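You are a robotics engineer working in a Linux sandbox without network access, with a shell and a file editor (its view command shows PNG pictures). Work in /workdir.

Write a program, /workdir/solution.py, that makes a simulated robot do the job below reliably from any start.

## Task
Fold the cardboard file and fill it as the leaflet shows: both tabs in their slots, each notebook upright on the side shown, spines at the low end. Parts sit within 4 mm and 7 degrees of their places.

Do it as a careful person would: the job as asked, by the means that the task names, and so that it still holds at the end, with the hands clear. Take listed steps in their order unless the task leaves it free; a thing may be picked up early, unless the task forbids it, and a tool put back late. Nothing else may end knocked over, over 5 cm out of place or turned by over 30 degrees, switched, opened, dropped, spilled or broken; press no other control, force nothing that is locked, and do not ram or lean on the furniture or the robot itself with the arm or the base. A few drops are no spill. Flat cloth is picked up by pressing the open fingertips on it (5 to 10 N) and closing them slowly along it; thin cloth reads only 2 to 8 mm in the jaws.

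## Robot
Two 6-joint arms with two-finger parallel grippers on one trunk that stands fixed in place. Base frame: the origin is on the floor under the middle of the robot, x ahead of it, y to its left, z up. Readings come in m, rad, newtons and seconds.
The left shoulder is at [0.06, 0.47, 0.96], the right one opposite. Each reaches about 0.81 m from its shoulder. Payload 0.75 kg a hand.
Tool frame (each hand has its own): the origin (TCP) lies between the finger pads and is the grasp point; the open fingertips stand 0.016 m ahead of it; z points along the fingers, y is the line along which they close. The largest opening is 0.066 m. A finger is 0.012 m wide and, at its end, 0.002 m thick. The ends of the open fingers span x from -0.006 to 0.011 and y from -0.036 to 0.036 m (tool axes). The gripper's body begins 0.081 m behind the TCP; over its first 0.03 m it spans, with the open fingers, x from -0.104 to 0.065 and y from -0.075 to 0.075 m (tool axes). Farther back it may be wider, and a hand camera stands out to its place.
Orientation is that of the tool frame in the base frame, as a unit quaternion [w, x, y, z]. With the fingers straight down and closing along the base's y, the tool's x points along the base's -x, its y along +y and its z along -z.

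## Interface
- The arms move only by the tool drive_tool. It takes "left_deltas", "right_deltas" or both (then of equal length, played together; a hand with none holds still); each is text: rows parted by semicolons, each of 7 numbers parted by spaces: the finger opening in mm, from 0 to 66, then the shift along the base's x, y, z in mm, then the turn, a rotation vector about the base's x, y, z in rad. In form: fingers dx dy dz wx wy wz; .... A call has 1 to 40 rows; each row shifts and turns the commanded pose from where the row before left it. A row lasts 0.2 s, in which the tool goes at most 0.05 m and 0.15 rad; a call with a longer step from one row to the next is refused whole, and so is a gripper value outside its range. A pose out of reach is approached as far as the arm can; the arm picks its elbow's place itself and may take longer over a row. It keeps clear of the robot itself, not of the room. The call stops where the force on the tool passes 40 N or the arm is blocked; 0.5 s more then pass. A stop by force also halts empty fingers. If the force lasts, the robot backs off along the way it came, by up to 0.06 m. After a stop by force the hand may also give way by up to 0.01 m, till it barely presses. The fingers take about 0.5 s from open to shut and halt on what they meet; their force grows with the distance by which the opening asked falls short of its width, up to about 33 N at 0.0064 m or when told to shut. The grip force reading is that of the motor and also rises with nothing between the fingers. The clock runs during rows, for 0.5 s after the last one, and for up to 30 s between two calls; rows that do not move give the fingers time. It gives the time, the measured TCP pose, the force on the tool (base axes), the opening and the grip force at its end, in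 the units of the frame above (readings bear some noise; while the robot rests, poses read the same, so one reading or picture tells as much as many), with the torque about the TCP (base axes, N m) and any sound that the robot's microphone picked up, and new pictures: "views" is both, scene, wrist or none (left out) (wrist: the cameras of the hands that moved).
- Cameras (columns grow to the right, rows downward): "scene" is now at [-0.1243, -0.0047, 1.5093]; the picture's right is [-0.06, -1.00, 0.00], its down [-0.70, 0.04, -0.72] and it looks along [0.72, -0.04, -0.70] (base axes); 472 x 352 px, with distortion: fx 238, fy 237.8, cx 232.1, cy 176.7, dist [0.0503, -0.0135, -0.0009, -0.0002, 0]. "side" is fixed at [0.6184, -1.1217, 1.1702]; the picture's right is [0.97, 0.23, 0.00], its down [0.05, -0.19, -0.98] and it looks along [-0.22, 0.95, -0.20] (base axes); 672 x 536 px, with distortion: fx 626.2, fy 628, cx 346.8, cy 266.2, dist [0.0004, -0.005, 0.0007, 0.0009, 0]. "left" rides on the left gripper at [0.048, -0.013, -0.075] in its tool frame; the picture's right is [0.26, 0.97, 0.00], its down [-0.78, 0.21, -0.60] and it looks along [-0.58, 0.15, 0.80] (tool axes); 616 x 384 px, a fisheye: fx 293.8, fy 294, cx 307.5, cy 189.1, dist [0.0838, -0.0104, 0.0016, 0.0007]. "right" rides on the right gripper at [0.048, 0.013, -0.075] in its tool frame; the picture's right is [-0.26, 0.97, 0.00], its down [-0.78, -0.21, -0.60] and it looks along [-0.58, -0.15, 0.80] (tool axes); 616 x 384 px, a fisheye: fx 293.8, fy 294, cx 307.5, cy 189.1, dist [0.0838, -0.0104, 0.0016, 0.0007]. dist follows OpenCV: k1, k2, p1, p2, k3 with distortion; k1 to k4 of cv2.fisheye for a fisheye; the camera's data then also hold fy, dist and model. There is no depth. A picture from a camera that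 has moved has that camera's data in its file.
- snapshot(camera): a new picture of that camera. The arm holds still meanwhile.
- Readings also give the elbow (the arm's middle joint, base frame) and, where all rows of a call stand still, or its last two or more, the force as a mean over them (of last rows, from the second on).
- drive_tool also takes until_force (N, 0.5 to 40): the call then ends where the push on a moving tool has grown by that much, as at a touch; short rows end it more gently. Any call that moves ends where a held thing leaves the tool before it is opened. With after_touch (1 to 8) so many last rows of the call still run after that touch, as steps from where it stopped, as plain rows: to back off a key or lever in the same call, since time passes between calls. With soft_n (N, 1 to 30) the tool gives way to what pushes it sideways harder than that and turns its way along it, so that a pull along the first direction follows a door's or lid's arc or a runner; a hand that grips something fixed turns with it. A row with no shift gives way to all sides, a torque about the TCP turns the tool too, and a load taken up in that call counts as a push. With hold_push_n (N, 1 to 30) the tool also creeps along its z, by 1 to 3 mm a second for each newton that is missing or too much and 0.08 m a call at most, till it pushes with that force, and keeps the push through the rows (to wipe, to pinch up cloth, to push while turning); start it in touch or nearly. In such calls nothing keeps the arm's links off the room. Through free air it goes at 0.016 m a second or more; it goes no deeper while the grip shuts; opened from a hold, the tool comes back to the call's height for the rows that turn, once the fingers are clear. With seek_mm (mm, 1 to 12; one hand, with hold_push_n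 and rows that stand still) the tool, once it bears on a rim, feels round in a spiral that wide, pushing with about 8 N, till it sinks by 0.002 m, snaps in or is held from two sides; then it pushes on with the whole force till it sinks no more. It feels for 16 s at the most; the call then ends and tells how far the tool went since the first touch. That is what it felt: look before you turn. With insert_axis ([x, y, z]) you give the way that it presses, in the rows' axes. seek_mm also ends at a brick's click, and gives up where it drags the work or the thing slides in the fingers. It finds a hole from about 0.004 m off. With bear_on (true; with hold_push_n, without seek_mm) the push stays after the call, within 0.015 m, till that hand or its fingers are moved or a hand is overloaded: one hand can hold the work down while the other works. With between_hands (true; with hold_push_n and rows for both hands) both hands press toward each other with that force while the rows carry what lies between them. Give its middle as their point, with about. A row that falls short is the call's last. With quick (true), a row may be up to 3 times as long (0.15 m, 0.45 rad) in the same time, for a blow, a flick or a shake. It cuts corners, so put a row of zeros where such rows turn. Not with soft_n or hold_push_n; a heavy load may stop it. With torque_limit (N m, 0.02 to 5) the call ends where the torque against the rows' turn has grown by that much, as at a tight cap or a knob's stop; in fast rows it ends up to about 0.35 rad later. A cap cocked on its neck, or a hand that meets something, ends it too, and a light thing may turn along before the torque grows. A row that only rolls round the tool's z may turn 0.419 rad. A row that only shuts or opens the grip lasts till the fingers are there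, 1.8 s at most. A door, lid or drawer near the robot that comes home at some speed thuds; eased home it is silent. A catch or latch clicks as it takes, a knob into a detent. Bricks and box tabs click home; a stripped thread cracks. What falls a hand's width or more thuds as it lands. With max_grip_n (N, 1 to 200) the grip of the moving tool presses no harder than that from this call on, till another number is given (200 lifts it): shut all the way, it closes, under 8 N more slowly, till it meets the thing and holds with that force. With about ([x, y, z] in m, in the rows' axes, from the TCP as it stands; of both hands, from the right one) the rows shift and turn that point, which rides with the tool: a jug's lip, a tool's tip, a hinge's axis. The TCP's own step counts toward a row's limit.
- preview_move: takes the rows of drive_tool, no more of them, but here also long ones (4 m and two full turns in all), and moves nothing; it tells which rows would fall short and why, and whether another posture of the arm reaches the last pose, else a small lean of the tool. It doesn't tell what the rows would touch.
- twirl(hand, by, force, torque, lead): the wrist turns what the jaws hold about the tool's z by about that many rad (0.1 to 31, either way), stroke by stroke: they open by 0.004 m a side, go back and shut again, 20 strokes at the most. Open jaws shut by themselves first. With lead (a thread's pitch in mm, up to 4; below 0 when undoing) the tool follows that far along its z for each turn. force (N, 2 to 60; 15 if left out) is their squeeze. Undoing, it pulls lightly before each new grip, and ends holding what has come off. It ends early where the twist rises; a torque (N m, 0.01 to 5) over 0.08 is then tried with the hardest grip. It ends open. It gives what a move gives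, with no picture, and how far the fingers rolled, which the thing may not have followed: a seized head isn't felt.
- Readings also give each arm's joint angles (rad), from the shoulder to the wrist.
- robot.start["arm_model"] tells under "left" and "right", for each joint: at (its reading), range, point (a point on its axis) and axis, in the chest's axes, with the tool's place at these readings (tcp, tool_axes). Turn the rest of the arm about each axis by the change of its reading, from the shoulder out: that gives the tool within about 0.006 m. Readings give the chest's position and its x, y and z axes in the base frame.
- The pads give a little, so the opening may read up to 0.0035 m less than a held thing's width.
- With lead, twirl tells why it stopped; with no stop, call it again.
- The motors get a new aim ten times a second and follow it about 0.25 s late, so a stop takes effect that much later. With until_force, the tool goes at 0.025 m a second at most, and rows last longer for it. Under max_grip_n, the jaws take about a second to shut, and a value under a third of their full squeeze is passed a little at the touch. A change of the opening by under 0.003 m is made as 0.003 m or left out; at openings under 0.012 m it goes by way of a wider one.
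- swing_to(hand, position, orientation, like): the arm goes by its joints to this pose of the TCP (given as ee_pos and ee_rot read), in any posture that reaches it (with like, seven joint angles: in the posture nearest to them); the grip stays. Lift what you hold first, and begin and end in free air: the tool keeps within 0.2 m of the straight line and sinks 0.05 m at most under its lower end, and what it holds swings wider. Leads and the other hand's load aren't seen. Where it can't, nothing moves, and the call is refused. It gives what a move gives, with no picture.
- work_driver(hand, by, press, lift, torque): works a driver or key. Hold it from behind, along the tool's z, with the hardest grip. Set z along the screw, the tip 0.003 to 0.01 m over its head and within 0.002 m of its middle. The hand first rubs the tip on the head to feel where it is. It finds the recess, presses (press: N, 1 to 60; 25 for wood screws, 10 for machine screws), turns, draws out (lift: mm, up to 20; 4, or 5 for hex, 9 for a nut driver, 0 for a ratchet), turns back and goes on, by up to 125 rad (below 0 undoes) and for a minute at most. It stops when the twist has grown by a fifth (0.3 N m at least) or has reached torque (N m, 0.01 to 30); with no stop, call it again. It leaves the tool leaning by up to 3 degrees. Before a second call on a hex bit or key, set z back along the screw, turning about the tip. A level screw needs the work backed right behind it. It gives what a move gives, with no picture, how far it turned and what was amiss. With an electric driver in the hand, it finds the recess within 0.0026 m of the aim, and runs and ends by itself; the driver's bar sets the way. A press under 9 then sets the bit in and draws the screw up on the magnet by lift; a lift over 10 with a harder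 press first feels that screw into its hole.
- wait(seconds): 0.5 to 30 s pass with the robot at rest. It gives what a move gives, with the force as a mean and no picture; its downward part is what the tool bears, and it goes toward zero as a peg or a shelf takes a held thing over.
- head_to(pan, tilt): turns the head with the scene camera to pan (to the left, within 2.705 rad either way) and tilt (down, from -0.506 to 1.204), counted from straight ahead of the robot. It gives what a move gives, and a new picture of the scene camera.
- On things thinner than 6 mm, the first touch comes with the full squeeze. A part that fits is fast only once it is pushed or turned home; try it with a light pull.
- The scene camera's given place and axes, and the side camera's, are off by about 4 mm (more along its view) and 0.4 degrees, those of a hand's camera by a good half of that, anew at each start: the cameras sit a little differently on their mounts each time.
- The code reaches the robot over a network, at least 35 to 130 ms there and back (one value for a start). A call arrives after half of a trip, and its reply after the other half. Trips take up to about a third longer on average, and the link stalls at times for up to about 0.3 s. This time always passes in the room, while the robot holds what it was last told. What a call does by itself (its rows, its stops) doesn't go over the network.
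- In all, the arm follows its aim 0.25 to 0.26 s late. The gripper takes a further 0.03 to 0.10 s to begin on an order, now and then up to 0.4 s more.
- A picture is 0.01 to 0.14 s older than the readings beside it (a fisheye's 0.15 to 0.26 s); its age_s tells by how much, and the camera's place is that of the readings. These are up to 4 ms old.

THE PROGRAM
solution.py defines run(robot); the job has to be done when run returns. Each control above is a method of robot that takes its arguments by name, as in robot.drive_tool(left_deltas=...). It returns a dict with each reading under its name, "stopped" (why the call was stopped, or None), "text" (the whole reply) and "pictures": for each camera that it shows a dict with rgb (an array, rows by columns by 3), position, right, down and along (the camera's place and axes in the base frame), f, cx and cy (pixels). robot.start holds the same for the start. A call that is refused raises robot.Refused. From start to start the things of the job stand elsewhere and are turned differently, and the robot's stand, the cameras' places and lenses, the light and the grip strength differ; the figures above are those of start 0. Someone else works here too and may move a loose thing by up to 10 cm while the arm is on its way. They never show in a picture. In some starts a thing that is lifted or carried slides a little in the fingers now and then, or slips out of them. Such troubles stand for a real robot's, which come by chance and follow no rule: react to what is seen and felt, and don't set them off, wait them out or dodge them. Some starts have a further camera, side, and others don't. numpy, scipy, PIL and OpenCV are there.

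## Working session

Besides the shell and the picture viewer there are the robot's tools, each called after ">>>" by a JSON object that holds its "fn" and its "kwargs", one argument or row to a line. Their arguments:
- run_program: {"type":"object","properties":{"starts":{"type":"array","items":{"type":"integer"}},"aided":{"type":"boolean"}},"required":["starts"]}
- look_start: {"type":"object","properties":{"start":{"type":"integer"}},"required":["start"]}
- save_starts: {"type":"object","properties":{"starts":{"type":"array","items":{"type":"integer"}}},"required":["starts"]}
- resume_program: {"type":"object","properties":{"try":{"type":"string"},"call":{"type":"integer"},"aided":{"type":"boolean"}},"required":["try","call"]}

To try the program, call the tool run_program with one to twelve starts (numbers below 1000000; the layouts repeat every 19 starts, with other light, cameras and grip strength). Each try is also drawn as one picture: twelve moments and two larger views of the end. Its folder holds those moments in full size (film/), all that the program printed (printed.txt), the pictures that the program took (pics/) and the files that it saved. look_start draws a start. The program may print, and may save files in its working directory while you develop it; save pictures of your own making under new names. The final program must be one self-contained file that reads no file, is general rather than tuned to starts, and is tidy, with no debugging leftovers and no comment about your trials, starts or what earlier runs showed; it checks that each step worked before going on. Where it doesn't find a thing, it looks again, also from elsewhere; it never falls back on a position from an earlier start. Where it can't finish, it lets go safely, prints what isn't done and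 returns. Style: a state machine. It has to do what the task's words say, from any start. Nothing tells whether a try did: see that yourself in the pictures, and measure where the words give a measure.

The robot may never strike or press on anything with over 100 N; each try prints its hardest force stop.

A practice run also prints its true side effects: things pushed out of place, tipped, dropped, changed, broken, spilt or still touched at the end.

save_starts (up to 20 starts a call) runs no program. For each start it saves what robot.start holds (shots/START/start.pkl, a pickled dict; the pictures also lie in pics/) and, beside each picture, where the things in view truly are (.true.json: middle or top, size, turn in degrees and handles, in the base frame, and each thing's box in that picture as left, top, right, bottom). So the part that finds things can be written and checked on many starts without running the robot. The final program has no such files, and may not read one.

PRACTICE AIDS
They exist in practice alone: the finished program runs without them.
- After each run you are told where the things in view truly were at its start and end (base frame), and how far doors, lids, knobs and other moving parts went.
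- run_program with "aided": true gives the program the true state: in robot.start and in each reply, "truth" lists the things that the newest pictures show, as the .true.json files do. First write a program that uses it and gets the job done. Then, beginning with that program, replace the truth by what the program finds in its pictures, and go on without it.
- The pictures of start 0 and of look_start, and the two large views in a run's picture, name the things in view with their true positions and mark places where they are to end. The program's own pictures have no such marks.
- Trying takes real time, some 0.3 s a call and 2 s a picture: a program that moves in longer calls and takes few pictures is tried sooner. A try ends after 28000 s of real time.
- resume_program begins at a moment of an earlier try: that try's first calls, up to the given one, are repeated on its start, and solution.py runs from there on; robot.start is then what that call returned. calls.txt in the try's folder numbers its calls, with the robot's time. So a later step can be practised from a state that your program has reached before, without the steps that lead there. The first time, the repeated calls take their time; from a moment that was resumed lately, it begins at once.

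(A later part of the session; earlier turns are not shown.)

```bash
cd /workdir; ls dev; cat dev/lib.py dev/bot.py
```

```text
__pycache__
a.png
an1.py
an2.py
an3.py
an4.py
blank.py
bot.py
fit0.py
geo.py
lib.py
m_left0.png
m_left1.png
m_scene0.png
m_scene1.png
m_side0.png
m_side1.png
o
ops.py
plan.py
show.py
t1.py
top.py
import numpy as np, pickle, time
from scipy.spatial.transform import Rotation as Ro
def q2R(q): return Ro.from_quat([q[1],q[2],q[3],q[0]]).as_matrix()
def R2q(R):
    q=Ro.from_matrix(R).as_quat(); return [float(q[3]),float(q[0]),float(q[1]),float(q[2])]
def rv(v): return Ro.from_rotvec(v).as_matrix()
def logR(R): return Ro.from_matrix(R).as_rotvec()
def Rx(a): return rv([a,0,0])
def Ry(a): return rv([0,a,0])
def Rz(a): return rv([0,0,a])
def T(R=np.eye(3),p=(0,0,0)):
    M=np.eye(4); M[:3,:3]=R; M[:3,3]=p; return M
def inv(M): return T(M[:3,:3].T,-M[:3,:3].T@M[:3,3])
DOWN=np.diag([-1.,1,-1])
def unit(v): v=np.asarray(v,float); return v/np.linalg.norm(v)
def frame_zy(z,y):
    z=unit(z); y=unit(np.asarray(y,float)-z*np.dot(y,z)); return np.array([np.cross(y,z),y,z]).T
SH={'left':np.array([0.06,0.47,0.96]),'right':np.array([0.06,-0.47,0.96])}
SG={'left':np.array([-1,1,1,-1,1,-1.]),'right':np.ones(6)}
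LO=np.array([-3.05,-1.815,0.035,-3.05,-1.83,-3.05]); HI=np.array([3.05,1.22,3.106,3.05,2.199,3.05])
L2=np.hypot(0.3,0.06); A2=np.arctan2(0.06,0.3); L3=0.3; L6=0.1997
def q6(q7): return np.array([q7[i] for i in (0,1,3,4,5,6)])
def q7(q): return [float(q[0]),float(q[1]),0.0]+[float(x) for x in q[2:]]
def chain(h,q):
    q=q*SG[h]; R1=Rz(q[0]); R2=R1@Ry(q[1]); e=SH[h]+R2@[0.06,0,0.3]; R3=R2@Ry(q[2]); w=e+R3@[0,0,L3]
    R4=R3@Rz(q[3]); R5=R4@Ry(q[4]); R6=R5@Rz(q[5]); p=w+R6@[0,0,L6]
    ax=np.array([[0,0,1.],R1[:,1],R1[:,1],R3[:,2],R4[:,1],R5[:,2]])*SG[h][:,None]
    pts=np.array([SH[h],SH[h],e,w,w,w])
    return T(R6,p),ax,pts
def fk(h,q): return chain(h,q)[0]
def jac(h,q):
    M,ax,pts=chain(h,q); return np.vstack([np.cross(ax,M[:3,3]-pts).T,ax.T])
def ik(h,M):
    w=M[:3,3]-L6*M[:3,2]-SH[h]; d=np.linalg.norm(w)
    c=(d*d-L2*L2-L3*L3)/(2*L2*L3)
    if abs(c)>1: return []
    b=np.arccos(c); a1=np.arctan2(w[1],w[0]); el=np.arctan2(np.hypot(w[0],w[1]),w[2])
    a2=el-np.arctan2(L3*np.sin(b),L2+L3*np.cos(b))-A2; a3=b+A2
    Rw=(Rz(a1)@Ry(a2+a3)).T@M[:3,:3]; out=[]
    for s in (1,-1):
        a5=s*np.arccos(np.clip(Rw[2,2],-1,1)); a4=np.arctan2(s*Rw[1,2],s*Rw[0,2]); a6=np.arctan2(s*Rw[2,1],-s*Rw[2,0])
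        q=np.array([a1,a2,a3,a4,a5,a6])*SG[h]
        if np.all(q>LO) and np.all(q<HI): out.append(q)
    return out
def pose(r,h): return T(q2R(r[h+'_ee_rot']),r[h+'_ee_pos'])
def diff(A,B):
    return np.r_[(A[:3,3]-B[:3,3])*1000,np.degrees(logR(A[:3,:3]@B[:3,:3].T))]
np.set_printoptions(precision=2,suppress=True,linewidth=200)
if __name__=='__main__':
    for s in range(4):
        d=pickle.load(open(f'/workdir/shots/{s}/start.pkl','rb'))
        for h in SH:
            m=d['arm_model'][h]; q=q6(m['at']); M=fk(h,q)
            print(h,diff(M,pose(d,h)),diff(M,T(np.array(m['tool_axes']).T,np.array(m['tcp'])+[0,0,.96])),[x-q for x in ik(h,M)][0])
            p=d['pictures'][h]; C=T(np.array([p['right'],p['down'],p['along']]).T,p['position'])
            print(np.round(inv(pose(d,h))@C,4)[:3].tolist(),p['f'],p['fy'],p['cx'],p['cy'],p['dist'].tolist())
def torque(h,q,com=(-0.015,0,-0.13),mh=0.9):
    M,ax,pts=chain(h,q); g=np.array([0,0,-9.81]); t=np.zeros(6)
    for k,p,m in [(2,.6*pts[2]+.4*pts[1],0.8),(3,.5*pts[3]+.5*pts[2],0.75),(6,M[:3,3]+M[:3,:3]@com,mh)]:
        t[:k]+=(ax[:k]*np.cross(p-pts[:k],g*m)).sum(1)
    return t
def near(h,M,q):
    s=ik(h,M)
    return min(s,key=lambda x:abs(x-q).sum()) if s else None
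import sys; sys.path.insert(0,'/workdir/dev')
from lib import *
def interp(A,B,t):
    return T(rv(logR(B[:3,:3]@A[:3,:3].T)*t)@A[:3,:3],A[:3,3]+t*(B[:3,3]-A[:3,3]))
def camT(p): return T(np.array([p['right'],p['down'],p['along']]).T,p['position'])
SAG=np.array([0,2.9,2.0,10,8,0])*1e-3
COMP=np.array([2.3,2.9,2.0,10,8,0])*1e-3
F0=np.array([3,8,9.5,5,6.5,4.5])*1e-3; F1=np.array([0,1.2,0,0,0,0])*1e-3
OFF5={'left':np.radians([-1.35,0.2,-0.95,3.3,1.65,-0.25]),'right':np.radians([0.2,0.3,0,-1.2,0.1,-0.5])}
class Arm:
    def __init__(s,b,h):
        s.b=b; s.h=h; s.off=np.zeros(6); s.dir=np.zeros(6); s.bias=np.zeros(6); s.load=np.zeros(3); s.cmd=pose(b.last,h); s.goal=s.q(); s.open=b.last[h+'_opening']*1000
    def q(s):
        q=q6(s.b.last[s.h+'_joint angles']); J=jac(s.h,q)[:3]; e=np.array(s.b.last[s.h+'_ee_pos'])-fk(s.h,q)[:3,3]
        return q+np.linalg.solve(J.T@J+np.eye(6)*0.02,J.T@e)
    def pose(s): return fk(s.h,s.q()+s.off)
    def aim(s): return fk(s.h,s.goal+s.off)
    def force(s): return np.array(s.b.last[s.h+'_ft_force'])
    def ff(s,q,d):
        t=torque(s.h,q); tl=jac(s.h,q)[:3].T@s.load; k=0.6*np.clip(tl/3,-1,1); d=k+(1-abs(k))*d; return q-SAG*t+COMP*tl+d*(F0+F1*abs(t+tl))+s.bias
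    def path(s,goals,v=0.02,w=0.1):
        A=s.aim(); out=[]
        for B in goals:
            n=max(1,int(np.ceil(max(np.linalg.norm(B[:3,3]-A[:3,3])/v,np.linalg.norm(logR(B[:3,:3]@A[:3,:3].T))/w))))
            out+=[interp(A,B,(i+1)/n) for i in range(n)]; A=B
        return out
    def rows(s,path,op):
        rows=[]; op=np.broadcast_to(s.open if op is None else op,len(path))
        for M,o in zip(path,op):
            q=near(s.h,M,s.goal+s.off)
            if q is None: raise RuntimeError('no ik %s %s'%(s.h,M[:3,3]))
            q=q-s.off; s.dir=np.clip(s.dir+(q-s.goal)/0.0015,-1,1); s.goal=q
            C=fk(s.h,s.ff(q,s.dir)); d=C[:3,3]-s.cmd[:3,3]; a=logR(C[:3,:3]@s.cmd[:3,:3].T)
            k=min(1,0.049/max(np.linalg.norm(d),1e-9),0.148/max(np.linalg.norm(a),1e-9)); d*=k; a*=k
            s.cmd=T(rv(a)@s.cmd[:3,:3],s.cmd[:3,3]+d); rows.append([o,*d*1000,*a]); s.open=o
        return rows
    def swing(s,M,q=None):
        if q is None:
            qs=sorted(ik(s.h,M),key=lambda q:abs(q[3])+0.3*abs(q[5])); q=qs[0]
        q=q-s.off; s.dir=np.clip((q-s.q())/0.01,-1,1); s.goal=q; qc=s.ff(q,s.dir); s.cmd=fk(s.h,qc)
        s.b.last=s.b.r.swing_to(hand=s.h,position=s.cmd[:3,3].tolist(),orientation=R2q(s.cmd[:3,:3]),like=q7(qc))
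    def move(s,*goals,op=None,v=0.02,w=0.1,**kw):
        return s.b.play({s.h:s.rows(s.path(goals,v,w),op)},**kw)
    def fix(s,n=2,tol=0.0012):
        for i in range(n):
            M=s.aim(); 
            if np.linalg.norm(s.pose()[:3,3]-M[:3,3])<tol: break
            q=s.q(); e=s.goal-q; same=e*s.dir>0
            s.bias+=np.where(same,e,0.5*e*0); s.dir=np.where(same|(abs(e)<0.0015),s.dir,np.sign(e)); s.bias-=np.where(~same&(abs(e)>=0.0015),0,0)
            s.move(M)
    def press(s,f,n=4):
        f=np.array(f,float); rows=[]; M=s.aim(); f0=s.load.copy(); tl=jac(s.h,s.goal)[:3].T@(f-f0); d0=s.dir.copy()
        d1=np.where(abs(COMP*tl)>0.001,np.sign(tl),d0)
        for i in range(n):
            s.load=f0+(f-f0)*(i+1)/n; s.dir=d0+(d1-d0)*(i+1)/n; rows+=s.rows([M],None)
        return s.b.play({s.h:rows})
    def grip(s,op,**kw): s.open=op; return s.b.play({s.h:[[op,0,0,0,0,0,0]]},**kw)
    def err(s): return diff(s.pose(),s.aim())
class Bot:
    def __init__(s,robot,off=None):
        s.r=robot; s.last=robot.start; s.shots=[]; s.arm={h:Arm(s,h) for h in SH}; s.L=s.arm['left']; s.R=s.arm['right']; s.out=open('out.txt','w',buffering=1); s.n=0
        if off:
            for h in SH: s.arm[h].off=off[h]
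    def mark(s,name,**extra):
        s.wait(0.5); n=s.r._n
        pickle.dump(({h:{k:v for k,v in vars(a).items() if k!='b'} for h,a in s.arm.items()},extra),open(name+'.mark','wb')); s.pr('MARK',name,n,s.last['time_s'])
    def load(s,run,name):
        import glob
        st,extra=pickle.load(open(glob.glob('/workdir/runs/%s*/%s.mark'%(run,name))[0],'rb'))
        for h in st: vars(s.arm[h]).update(st[h])
        return extra
    def pr(s,*a): print(*a,file=s.out)
    def play(s,rows,**kw):
        n=max(len(r) for r in rows.values())
        rows={h:r+[[r[-1][0],0,0,0,0,0,0]]*(n-len(r)) for h,r in rows.items()}
        for i in range(0,n,40):
            txt={h+'_deltas':'; '.join('%.1f %.3f %.3f %.3f %.6f %.6f %.6f'%tuple(r) for r in rr[i:i+40]) for h,rr in rows.items()}
            s.last=s.r.drive_tool(**txt,**kw); s.n+=1
            extra=[l for l in s.last['text'].split('\n') if not l.startswith(('time_s','left_','right_','chest','head','stops so')) and 'joints allow' not in l]
            if extra: s.pr('  TEXT',extra)
            if s.last['stopped']:
                for h in rows:
                    a=s.arm[h]; a.cmd=pose(s.last,h); a.goal=a.q()
                break
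        return s.last
    def wait(s,t=0.5): s.last=s.r.wait(seconds=t)
    def snap(s,cam):
        r=s.r.snapshot(camera=cam); s.shots.append((cam,{**s.last,**r})); s.truth={t['name'].replace('cardboard file','').strip():t for t in r.get('truth',[])}; return r['pictures'][cam]
    def angles(s,tag='',cam='side'):
        s.snap(cam); t=s.truth; ab=lambda n:''.join(w[0] for w in n.split())
        s.pr(tag,{ab(n):round(x['now']) for n,x in t.items() if 'now' in x and abs(x['now'])>0.6},(t['']['centre'],t['']['yaw'],t['']['tilt']) if '' in t else None)
    def save(s): pickle.dump((None,s.shots,s.r.start),open('log.pkl','wb'))
def tool(F,p,z,y,tip=(0,0,0.016)):
    R=F[:3,:3]@frame_zy(z,y); return T(R,F[:3,:3]@(np.array(p)/1000)+F[:3,3]-R@np.array(tip))
def dirv(az,pitch): az,pitch=np.radians([az,pitch]); return np.array([np.cos(az)*np.cos(pitch),np.sin(az)*np.cos(pitch),-np.sin(pitch)])
def local(F,M,tip=(0,0,0.016)): return (inv(F)@M@np.r_[tip,1])[:3]*1000
def touch(b,A,P,z,F,tip=(0,0,0.016),step=2.5,verbose=False):
    A.move(P(z),v=0.008); z0=local(F,A.pose(),tip)[2]-z; prev=z0
    while z>-15:
        z-=step; A.move(P(z),v=0.005); m=local(F,A.pose(),tip)[2]
        if m-z-z0>2.0: break
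    b.pr('touch',A.h,'cmd',z,'meas',local(F,A.pose(),tip),'contact cmd',m-z0,A.force()); return m-z0

def trueF(b):
    from fit0 import file_true
    F=file_true({('cardboard file '+k).strip():v for k,v in b.truth.items()}); F[2,3]=0.74; return F
def hinge(p,axis,a): return T(p=np.array(p)/1000)@T(rv(np.radians(a)*np.array(axis,float)))@T(p=-np.array(p)/1000)
def pt(M,p): return (M@np.r_[np.array(p)/1000,1])[:3]*1000
def track(h,path,q0):
    qs=[q0]
    for M in path:
        q=near(h,M,qs[-1])
        if q is None or abs(q-qs[-1]).max()>0.6: return None
        qs.append(q)
    return np.array(qs)
def dense(goals,v=0.02,w=0.1):
    out=[goals[0]]; A=goals[0]
    for B in goals[1:]:
        n=max(1,int(np.ceil(max(np.linalg.norm(B[:3,3]-A[:3,3])/v,np.linalg.norm(logR(B[:3,:3]@A[:3,:3].T))/w))))
        out+=[interp(A,B,(i+1)/n) for i in range(n)]; A=B
    return out
FLIP=T(Rz(np.pi))
def options(h,goals,flips=(0,1)):
    out=[]
    for f in flips:
        path=dense([M@FLIP if f else M for M in goals])
        for q0 in ik(h,path[0]):
            qs=track(h,path,q0)
            if qs is not None: out.append((round(float(min((qs-LO).min(),(HI-qs).min(),abs(qs[:,4]).min(),qs[:,2].min()-0.3)),2),f,q0))
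    return sorted(out,key=lambda o:-o[0])
```

```bash
cd /workdir; cat dev/blank.py dev/ops.py; cat solution.py
```

```text
from bot import *
# name: parent, hinge point, axis, outline (flat, mm)
def strip(x0,x1,w0,w1): return [(x0,-w0),(x1,-w1),(x1,w1),(x0,w0)]
PAN={'base':(None,None,None,strip(-97.3,97.2,31.5,31.5))}
for n,s in (('f',-1),('s',1)):
    m=lambda o:[(x,s*y) for x,y in o]
    PAN[n+'s']=('base',(0,s*31.5),(s,0,0),m([(-94,31.5),(-94,89.3),(58.5,152.7),(94,152.7),(94,31.5)]))
    PAN[n+'ste']=(n+'s',(94,0),(0,-1,0),m([(94,35),(94,149.5),(121.5,138.7),(121.5,39),(117.5,35)]))
    PAN[n+'sle']=(n+'s',(-94,0),(0,1,0),m([(-94,35),(-94,87.5),(-121.4,75.5),(-121.4,39),(-117.5,35)]))
for n,s,x in (('t',1,(97.2,218.1,225,343.8)),('l',-1,(-97.3,-155.4,-162.2,-218.3))):
    PAN[n+'ow']=('base',(x[0],0),(0,-s,0),strip(x[0],x[1],33,33))
    PAN[n+'wt']=(n+'ow',(x[1],0),(0,-s,0),strip(x[1],x[2],28.7,28.7))
    PAN[n+'iw']=(n+'wt',(x[2],0),(0,-s,0),strip(x[2],x[3],28.8,25.6))
def frame(name,ang):
    par,p,ax,_=PAN[name]
    if par is None: return np.eye(4)
    return frame(par,ang)@hinge((*p,1.5),ax,ang.get(name,0))
ab=lambda n:''.join(w[0] for w in n.split())
def state(b,cam='side'):
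    """true base frame and hinge angles from the aid"""
    b.snap(cam); ang=dict(getattr(b,'ang',{})); t=b.truth
    ang.update({ab(n):x['now'] for n,x in t.items() if 'now' in x}); b.ang=ang
    A=[];B=[];U=[];V=[]
    for n,x in t.items():
        k=ab(n) or 'base'
        if k not in PAN or 'leaflet' in n: continue
        if k=='base': A.append([0,0,1.5]); B.append(x['centre'])
        else:
            par,p,ax,o=PAN[k]; M=frame(k,ang); U.append(M[:3,:3]@ax); V.append(x['axis'])
            if k in PIV: A.append(pt(M,PIV[k])); B.append(x['pivot'])
    A=np.array(A)/1000; B=np.array(B); a0,b0=A.mean(0),B.mean(0)
    R=Ro.align_vectors(np.vstack([B-b0,0.1*np.array(V)]),np.vstack([A-a0,0.1*np.array(U)]))[0].as_matrix()
    return T(R,b0-R@a0),ang
PIV={k:(*v[1],1.5) for k,v in PAN.items() if v[0]}
PIV.update(fste=(94,-92.8,1.5),sste=(94,92.8,1.5),fsle=(-94,-61.2,1.5),ssle=(-94,61.2,1.5))
def G(p,z,y=(0,0,1),tip=0.016): return tool(np.eye(4),p,z,y,(0,0,tip))
def show(b,tag):
    F,ang=state(b); b.pr(tag,{k:round(v) for k,v in ang.items() if abs(v)>0.7},(F[:3,3]*1000).round(0),Ro.from_matrix(F[:3,:3]).as_euler('ZYX',degrees=True).round(0),'op %.1f'%(b.last['left_opening']*1000),b.L.force()); return F,ang
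def start(b,A,goals,flips=(0,1),up=0.0):
    """pick the wrist posture for a path, swing to its first pose; gives the flip"""
    o=options(A.h,goals,flips); b.pr('opts',[(x[0],x[1]) for x in o]); X=FLIP if o[0][1] else np.eye(4)
    A.swing(goals[0]@X,o[0][2]); return X
def back(M,d): return M@T(p=(0,0,-d/1000))
def up(M,d): return T(p=(0,0,d/1000))@M
def place(x,y,yaw): return T(Rz(np.radians(yaw)),(x,y,0.74))
def under(M,q,op,z=4.0):
    """same orientation, with the lower fingertip at world point q, z mm over the table"""
    n=M[:3,1]*np.sign(M[2,1]); tip=np.array([q[0],q[1],0.74+z/1000]); return T(M[:3,:3],tip+n*op/2000-M[:3,2]*0.016)
def ear(b,name,F,a,W,q,gam,t0=40,t1=135,W2=None):
    L=b.L; e=1 if name[2]=='t' else -1; s=1 if name[0]=='s' else -1
    g=G((e*q[0],s*q[1],1.5),(-e*np.cos(np.radians(gam)),-s*np.sin(np.radians(gam)),0))
    P=lambda F,t:F@frame(name,{**a,name:t})@g
    U=under(P(F,t0),pt(F@frame(name,a),(e*(q[0]+4),s*(q[1]+2),0))/1000,26); h=unit(U[:3,2]*[1,1,0])
    U0=T(p=-0.03*h)@U
    X=start(b,L,[up(U0,70),U0,U,P(F,t0),P(W,t0),P(W,90),P(W,t1)]); g=g@X; U=U@X; U0=U0@X
    L.move(U0,op=26); L.move(U,v=0.008); show(b,'under')
    L.move(*[interp(U,P(F,t0),k) for k in (.25,.5,.75,1,1,1)],op=[20,14,8,0,0,0],v=1); show(b,'grip')
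    L.move(P(W,t0))
    for t in (70,100,120,t1):
        L.move(P(W,t-10),P(W,t)); show(b,'fold %d'%t)
    b.wait(2); L.move(P(W,110),P(W,85),*([P(W2,85)] if W2 is not None else [])); L.grip(24); L.move(back(L.aim(),70)); return show(b,'free')
from plan import *
Z=np.array([0,0,1.]); I4=np.eye(4)
def cs(e): return np.array([np.cos(np.radians(e)),np.sin(np.radians(e))])
def gp(q,gam): return G((*q,1.5),(*cs(gam),0))
class Op(list):
    """steps in the blank's frame"""
    def go(s,*poses,**kw): s.append(('go',poses,kw)); return s
    def do(s,what,*a,**kw): s.append((what,a,kw)); return s
    def poses(s): return [M for k,p,_ in s if k=='go' for M in p]
def fit(h,Ws,op,obs):
    path=np.array(dense(op.poses(),0.04,0.2)); out=[]
    for X in (I4,FLIP):
        m,t,q=score(h,Ws[:,None]@(path@X),obs); out.append(np.minimum(m,0.1+30*t))
    return np.array(out)
def play(b,F,op,obs=OBS5,verbose=True):
    L=b.L; s=fit('left',F[None],op,obs)[...,0]; f,k=np.unravel_index(s.argmax(),s.shape); X=FLIP if f else I4
    b.pr('margin %.2f'%s.max(),f,k); M=F@op.poses()[0]@X; L.swing(M,vik('left',M)[0][k])
    for what,a,kw in op:
        if what=='go': L.move(*[F@M@X for M in a],**kw)
        elif what=='press': L.press(F[:3,:3]@np.array(a[0],float))
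        elif what=='ease': L.load[:]=0
        elif what=='grip': L.grip(*a,**kw)
        elif what=='wait': b.wait(*a)
        elif what=='show' and verbose: F2,_=show(b,'  '+a[0]); b.pr('      tip',local(F2,L.pose()).round(1),'err',L.err().round(1))
        elif what=='loosen': L.move(up(L.aim(),5),op=min(66,b.last['left_opening']*1000+8))
    return show(b,'done')
def bring(b,F,a,W,obs=OBS5):
    D=inv(F)@W; ops=[]
    for x in (-185,260):
        P=lambda z:tool(I4,(x,0,z),(0,0,-1),(0,1,0))
        ops.append(Op().go(P(70),op=66).go(P(12)).go(P(1),v=0.004).do('grip',0,max_grip_n=22).go(P(5),*[up(interp(I4,D,t)@P(5),0) for t in (.25,.5,.75,1)],D@P(2),v=0.015,w=0.08).do('grip',66).go(D@P(70)))
    return play(b,F,max(ops,key=lambda op:min(fit('left',F[None],op,obs).max(),0.3)),obs)
def perform(b,F,a,make,obs=OBS5,need=0.22,verbose=True):
    op=make(a); m=fit('left',F[None],op,obs).max()
    if m<need:
        Ws=GRID[room(GRID,a,obs)>0.025]; s=fit('left',Ws,op,obs).max((0,1))
        c=np.minimum(s,0.4)-0.5*np.linalg.norm(Ws[:,:3,3]-F[:3,3],axis=1)-0.1*np.linalg.norm(Ws[:,:3,0]-F[:3,0],axis=1); W=Ws[c.argmax()]
        b.pr('move %.2f ->'%m,xyt(W),'%.2f'%s[c.argmax()],(s>0.25).sum()); F,a=bring(b,F,a,W,obs); op=make(a)
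    if fit('left',F[None],op,obs).max()<0.05: raise RuntimeError('no room')
    return play(b,F,op,obs,verbose)
def hook(s,e1=55,press=20,grip=12,gap=6,dz=1.5):
    u=np.array([-1.,0,0]); H=np.array([-94,58*s,0.]); r=27.4; d=30
    A=H-d*u+3*Z; c=lambda e,g=0:H+(r+g)*(cs(e)[0]*u+cs(e)[1]*Z); P=lambda e,g=0:up(jaw(I4,A,c(e,g)),dz)
    return (Op().go(up(P(0),70),op=d+r+gap).go(up(P(0,gap),12)).go(P(0,gap),v=0.004).do('press',(0,0,-press)).do('grip',0,max_grip_n=grip)
      .go(*[P(e) for e in np.linspace(0,e1,5)[1:]],w=0.05).do('wait',1.5).do('ease').do('loosen').go(up(P(e1),70)))
def rollside(a,s,r1=58,lean=12):
    k='fs'[s>0]; n=k+'s'; a0=a.get(n,0); e=a[n+'le']
    J=frame(n+'le',{n+'le':e})@G((-94-8,58*s,1.5),(cs(lean)[0],s*cs(lean)[1],0),(0,1,0)); P=lambda r:frame(n,{n:r})@J; r1-=lean
    return (Op().go(back(P(a0),70),op=64).go(back(P(a0),35)).go(P(a0),v=0.006).do('show','down').do('grip',0,max_grip_n=22).do('show','pinched')
      .go(*[P(r) for r in np.linspace(a0,r1,6)],w=0.06).do('show','rolled').do('wait',1.5).go(P(28),P(16),w=0.08).do('grip',64).go(back(P(16),70)))
def take(a,name,edge,gam,t0,w=24,depth=20,zmin=3):
    """slide the lower finger under the panel's edge like a ramp, and shut on it while raising it to t0"""
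    M=frame(name,{**a,name:t0})@gp(edge,gam); sg=np.sign(M[:3,1]@frame(name,{**a,name:t0})[:3,2]); n=M[:3,1]*sg; z=M[:3,2]; h=unit(z*[1,1,0]); a0=a.get(name,0)
    c=lambda t:pt(frame(name,{**a,name:t}),(*edge,0))/1000; d=np.clip((c(a0)[2]-zmin/1000-0.002*n[2])/-z[2],0.002,depth/1000)
    w=max(w,1000*d*np.tan(np.radians(t0-a0))+12)
    U=lambda t,o:T(M[:3,:3],c(t)+z*(d-0.016)+n*o/2000); U0=T(p=-0.025*h)@U(a0,w)
    ts=np.linspace(a0,t0,5); ws=1000*d*np.tan(np.radians(t0-ts))+3; o=np.linspace(w,ws[0],4)[1:]
    op=(Op().go(up(U0,60),op=w).go(U0).go(U(a0,w),v=0.008).do('show','under').go(*[U(a0,x) for x in o],op=o,v=1).do('grip',0,max_grip_n=12).do('show','nip')
       .go(*[U(t,x) for t,x in zip(ts[1:],ws[1:])],v=1).do('grip',0,max_grip_n=200).do('show','grip %.0f'%(d*1000)))
    return op,gp(np.array(edge)+1000*d*cs(gam),gam)
def fold(a,name,edge,gam,t0,t1,depth=20,then=None):
    op,g=take(a,name,edge,gam,t0,depth=depth); P=lambda t:frame(name,{**a,name:t})@g; rel=0.58*t1
    op.go(*[P(t) for t in np.linspace(t0,t1,8)]).do('show','fold').do('wait',1.5).go(*[P(t) for t in np.linspace(t1,rel,5)])
    if then: then(op,P(rel))
    return op.do('grip',20).go(back(P(rel),depth+25),up(back(P(rel),depth+25),40))
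def ear(a,s,e,t1=100,t0=45,skew=20):
    n='fs'[s>0]+'s'+'lt'[e>0]+'e'; gam=(180+skew*s) if e>0 else -skew*s
    return fold(a,n,(121.4*e,(62 if e<0 else 105)*s),gam,t0,t1)
def side(a,s,x,gam,t1=110,then=None,t0=62):
    y=min(152.7,89.3+(x+94)*63.4/152.5); return fold(a,'fs'[s>0]+'s',(x,y*s),gam,t0,t1,22,then)
if __name__=='__main__':
    a=dict(fs=22,ss=22,fsle=28,ssle=28); ops={}
    for s in (1,-1):
        ops['hook%d'%s]=hook(s); ops['roll%d'%s]=rollside(dict(),s)
        for e in (-1,1): ops['ear%d %d'%(s,e)]=ear(a,s,e)
        for x in (-50,70):
            for g in (-20,0,20):
              for t0 in (60,70): ops['side%d %d %d %d'%(s,x,g,t0)]=side(a,s,x,-90*s+g,t0=t0)
    Ws=GRID[room(GRID,a,OBS5)>0.025]; print(len(Ws)); S={}
    for k,op in ops.items():
        s=fit('left',Ws,op,OBS5).max((0,1)); S[k]=s; print(k,(s>0.22).sum(),round(s.max(),2),xyt(Ws[s.argmax()]),np.round(fit('left',place(.38,.29,-90)[None],op,OBS5).max(),2))
import sys; sys.path.insert(0,'/workdir/dev')
from ops import *
def run(robot):
    b=Bot(robot,OFF5); L,R=b.L,b.R
    b.load('033','flat'); F,a=show(b,'begin'); s=-1
    F,a=perform(b,F,a,lambda a:hook(s,65)); F,a=perform(b,F,a,lambda a:ear(a,s,-1,135,48,0))
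    if a['fsle']<60: return
    F,a=perform(b,F,a,lambda a:rollside(a,s))
    b.mark('rolled')
    if a['fs']<12: return
    F,a=perform(b,F,a,lambda a:ear(a,s,1))
    b.mark('ears')
```

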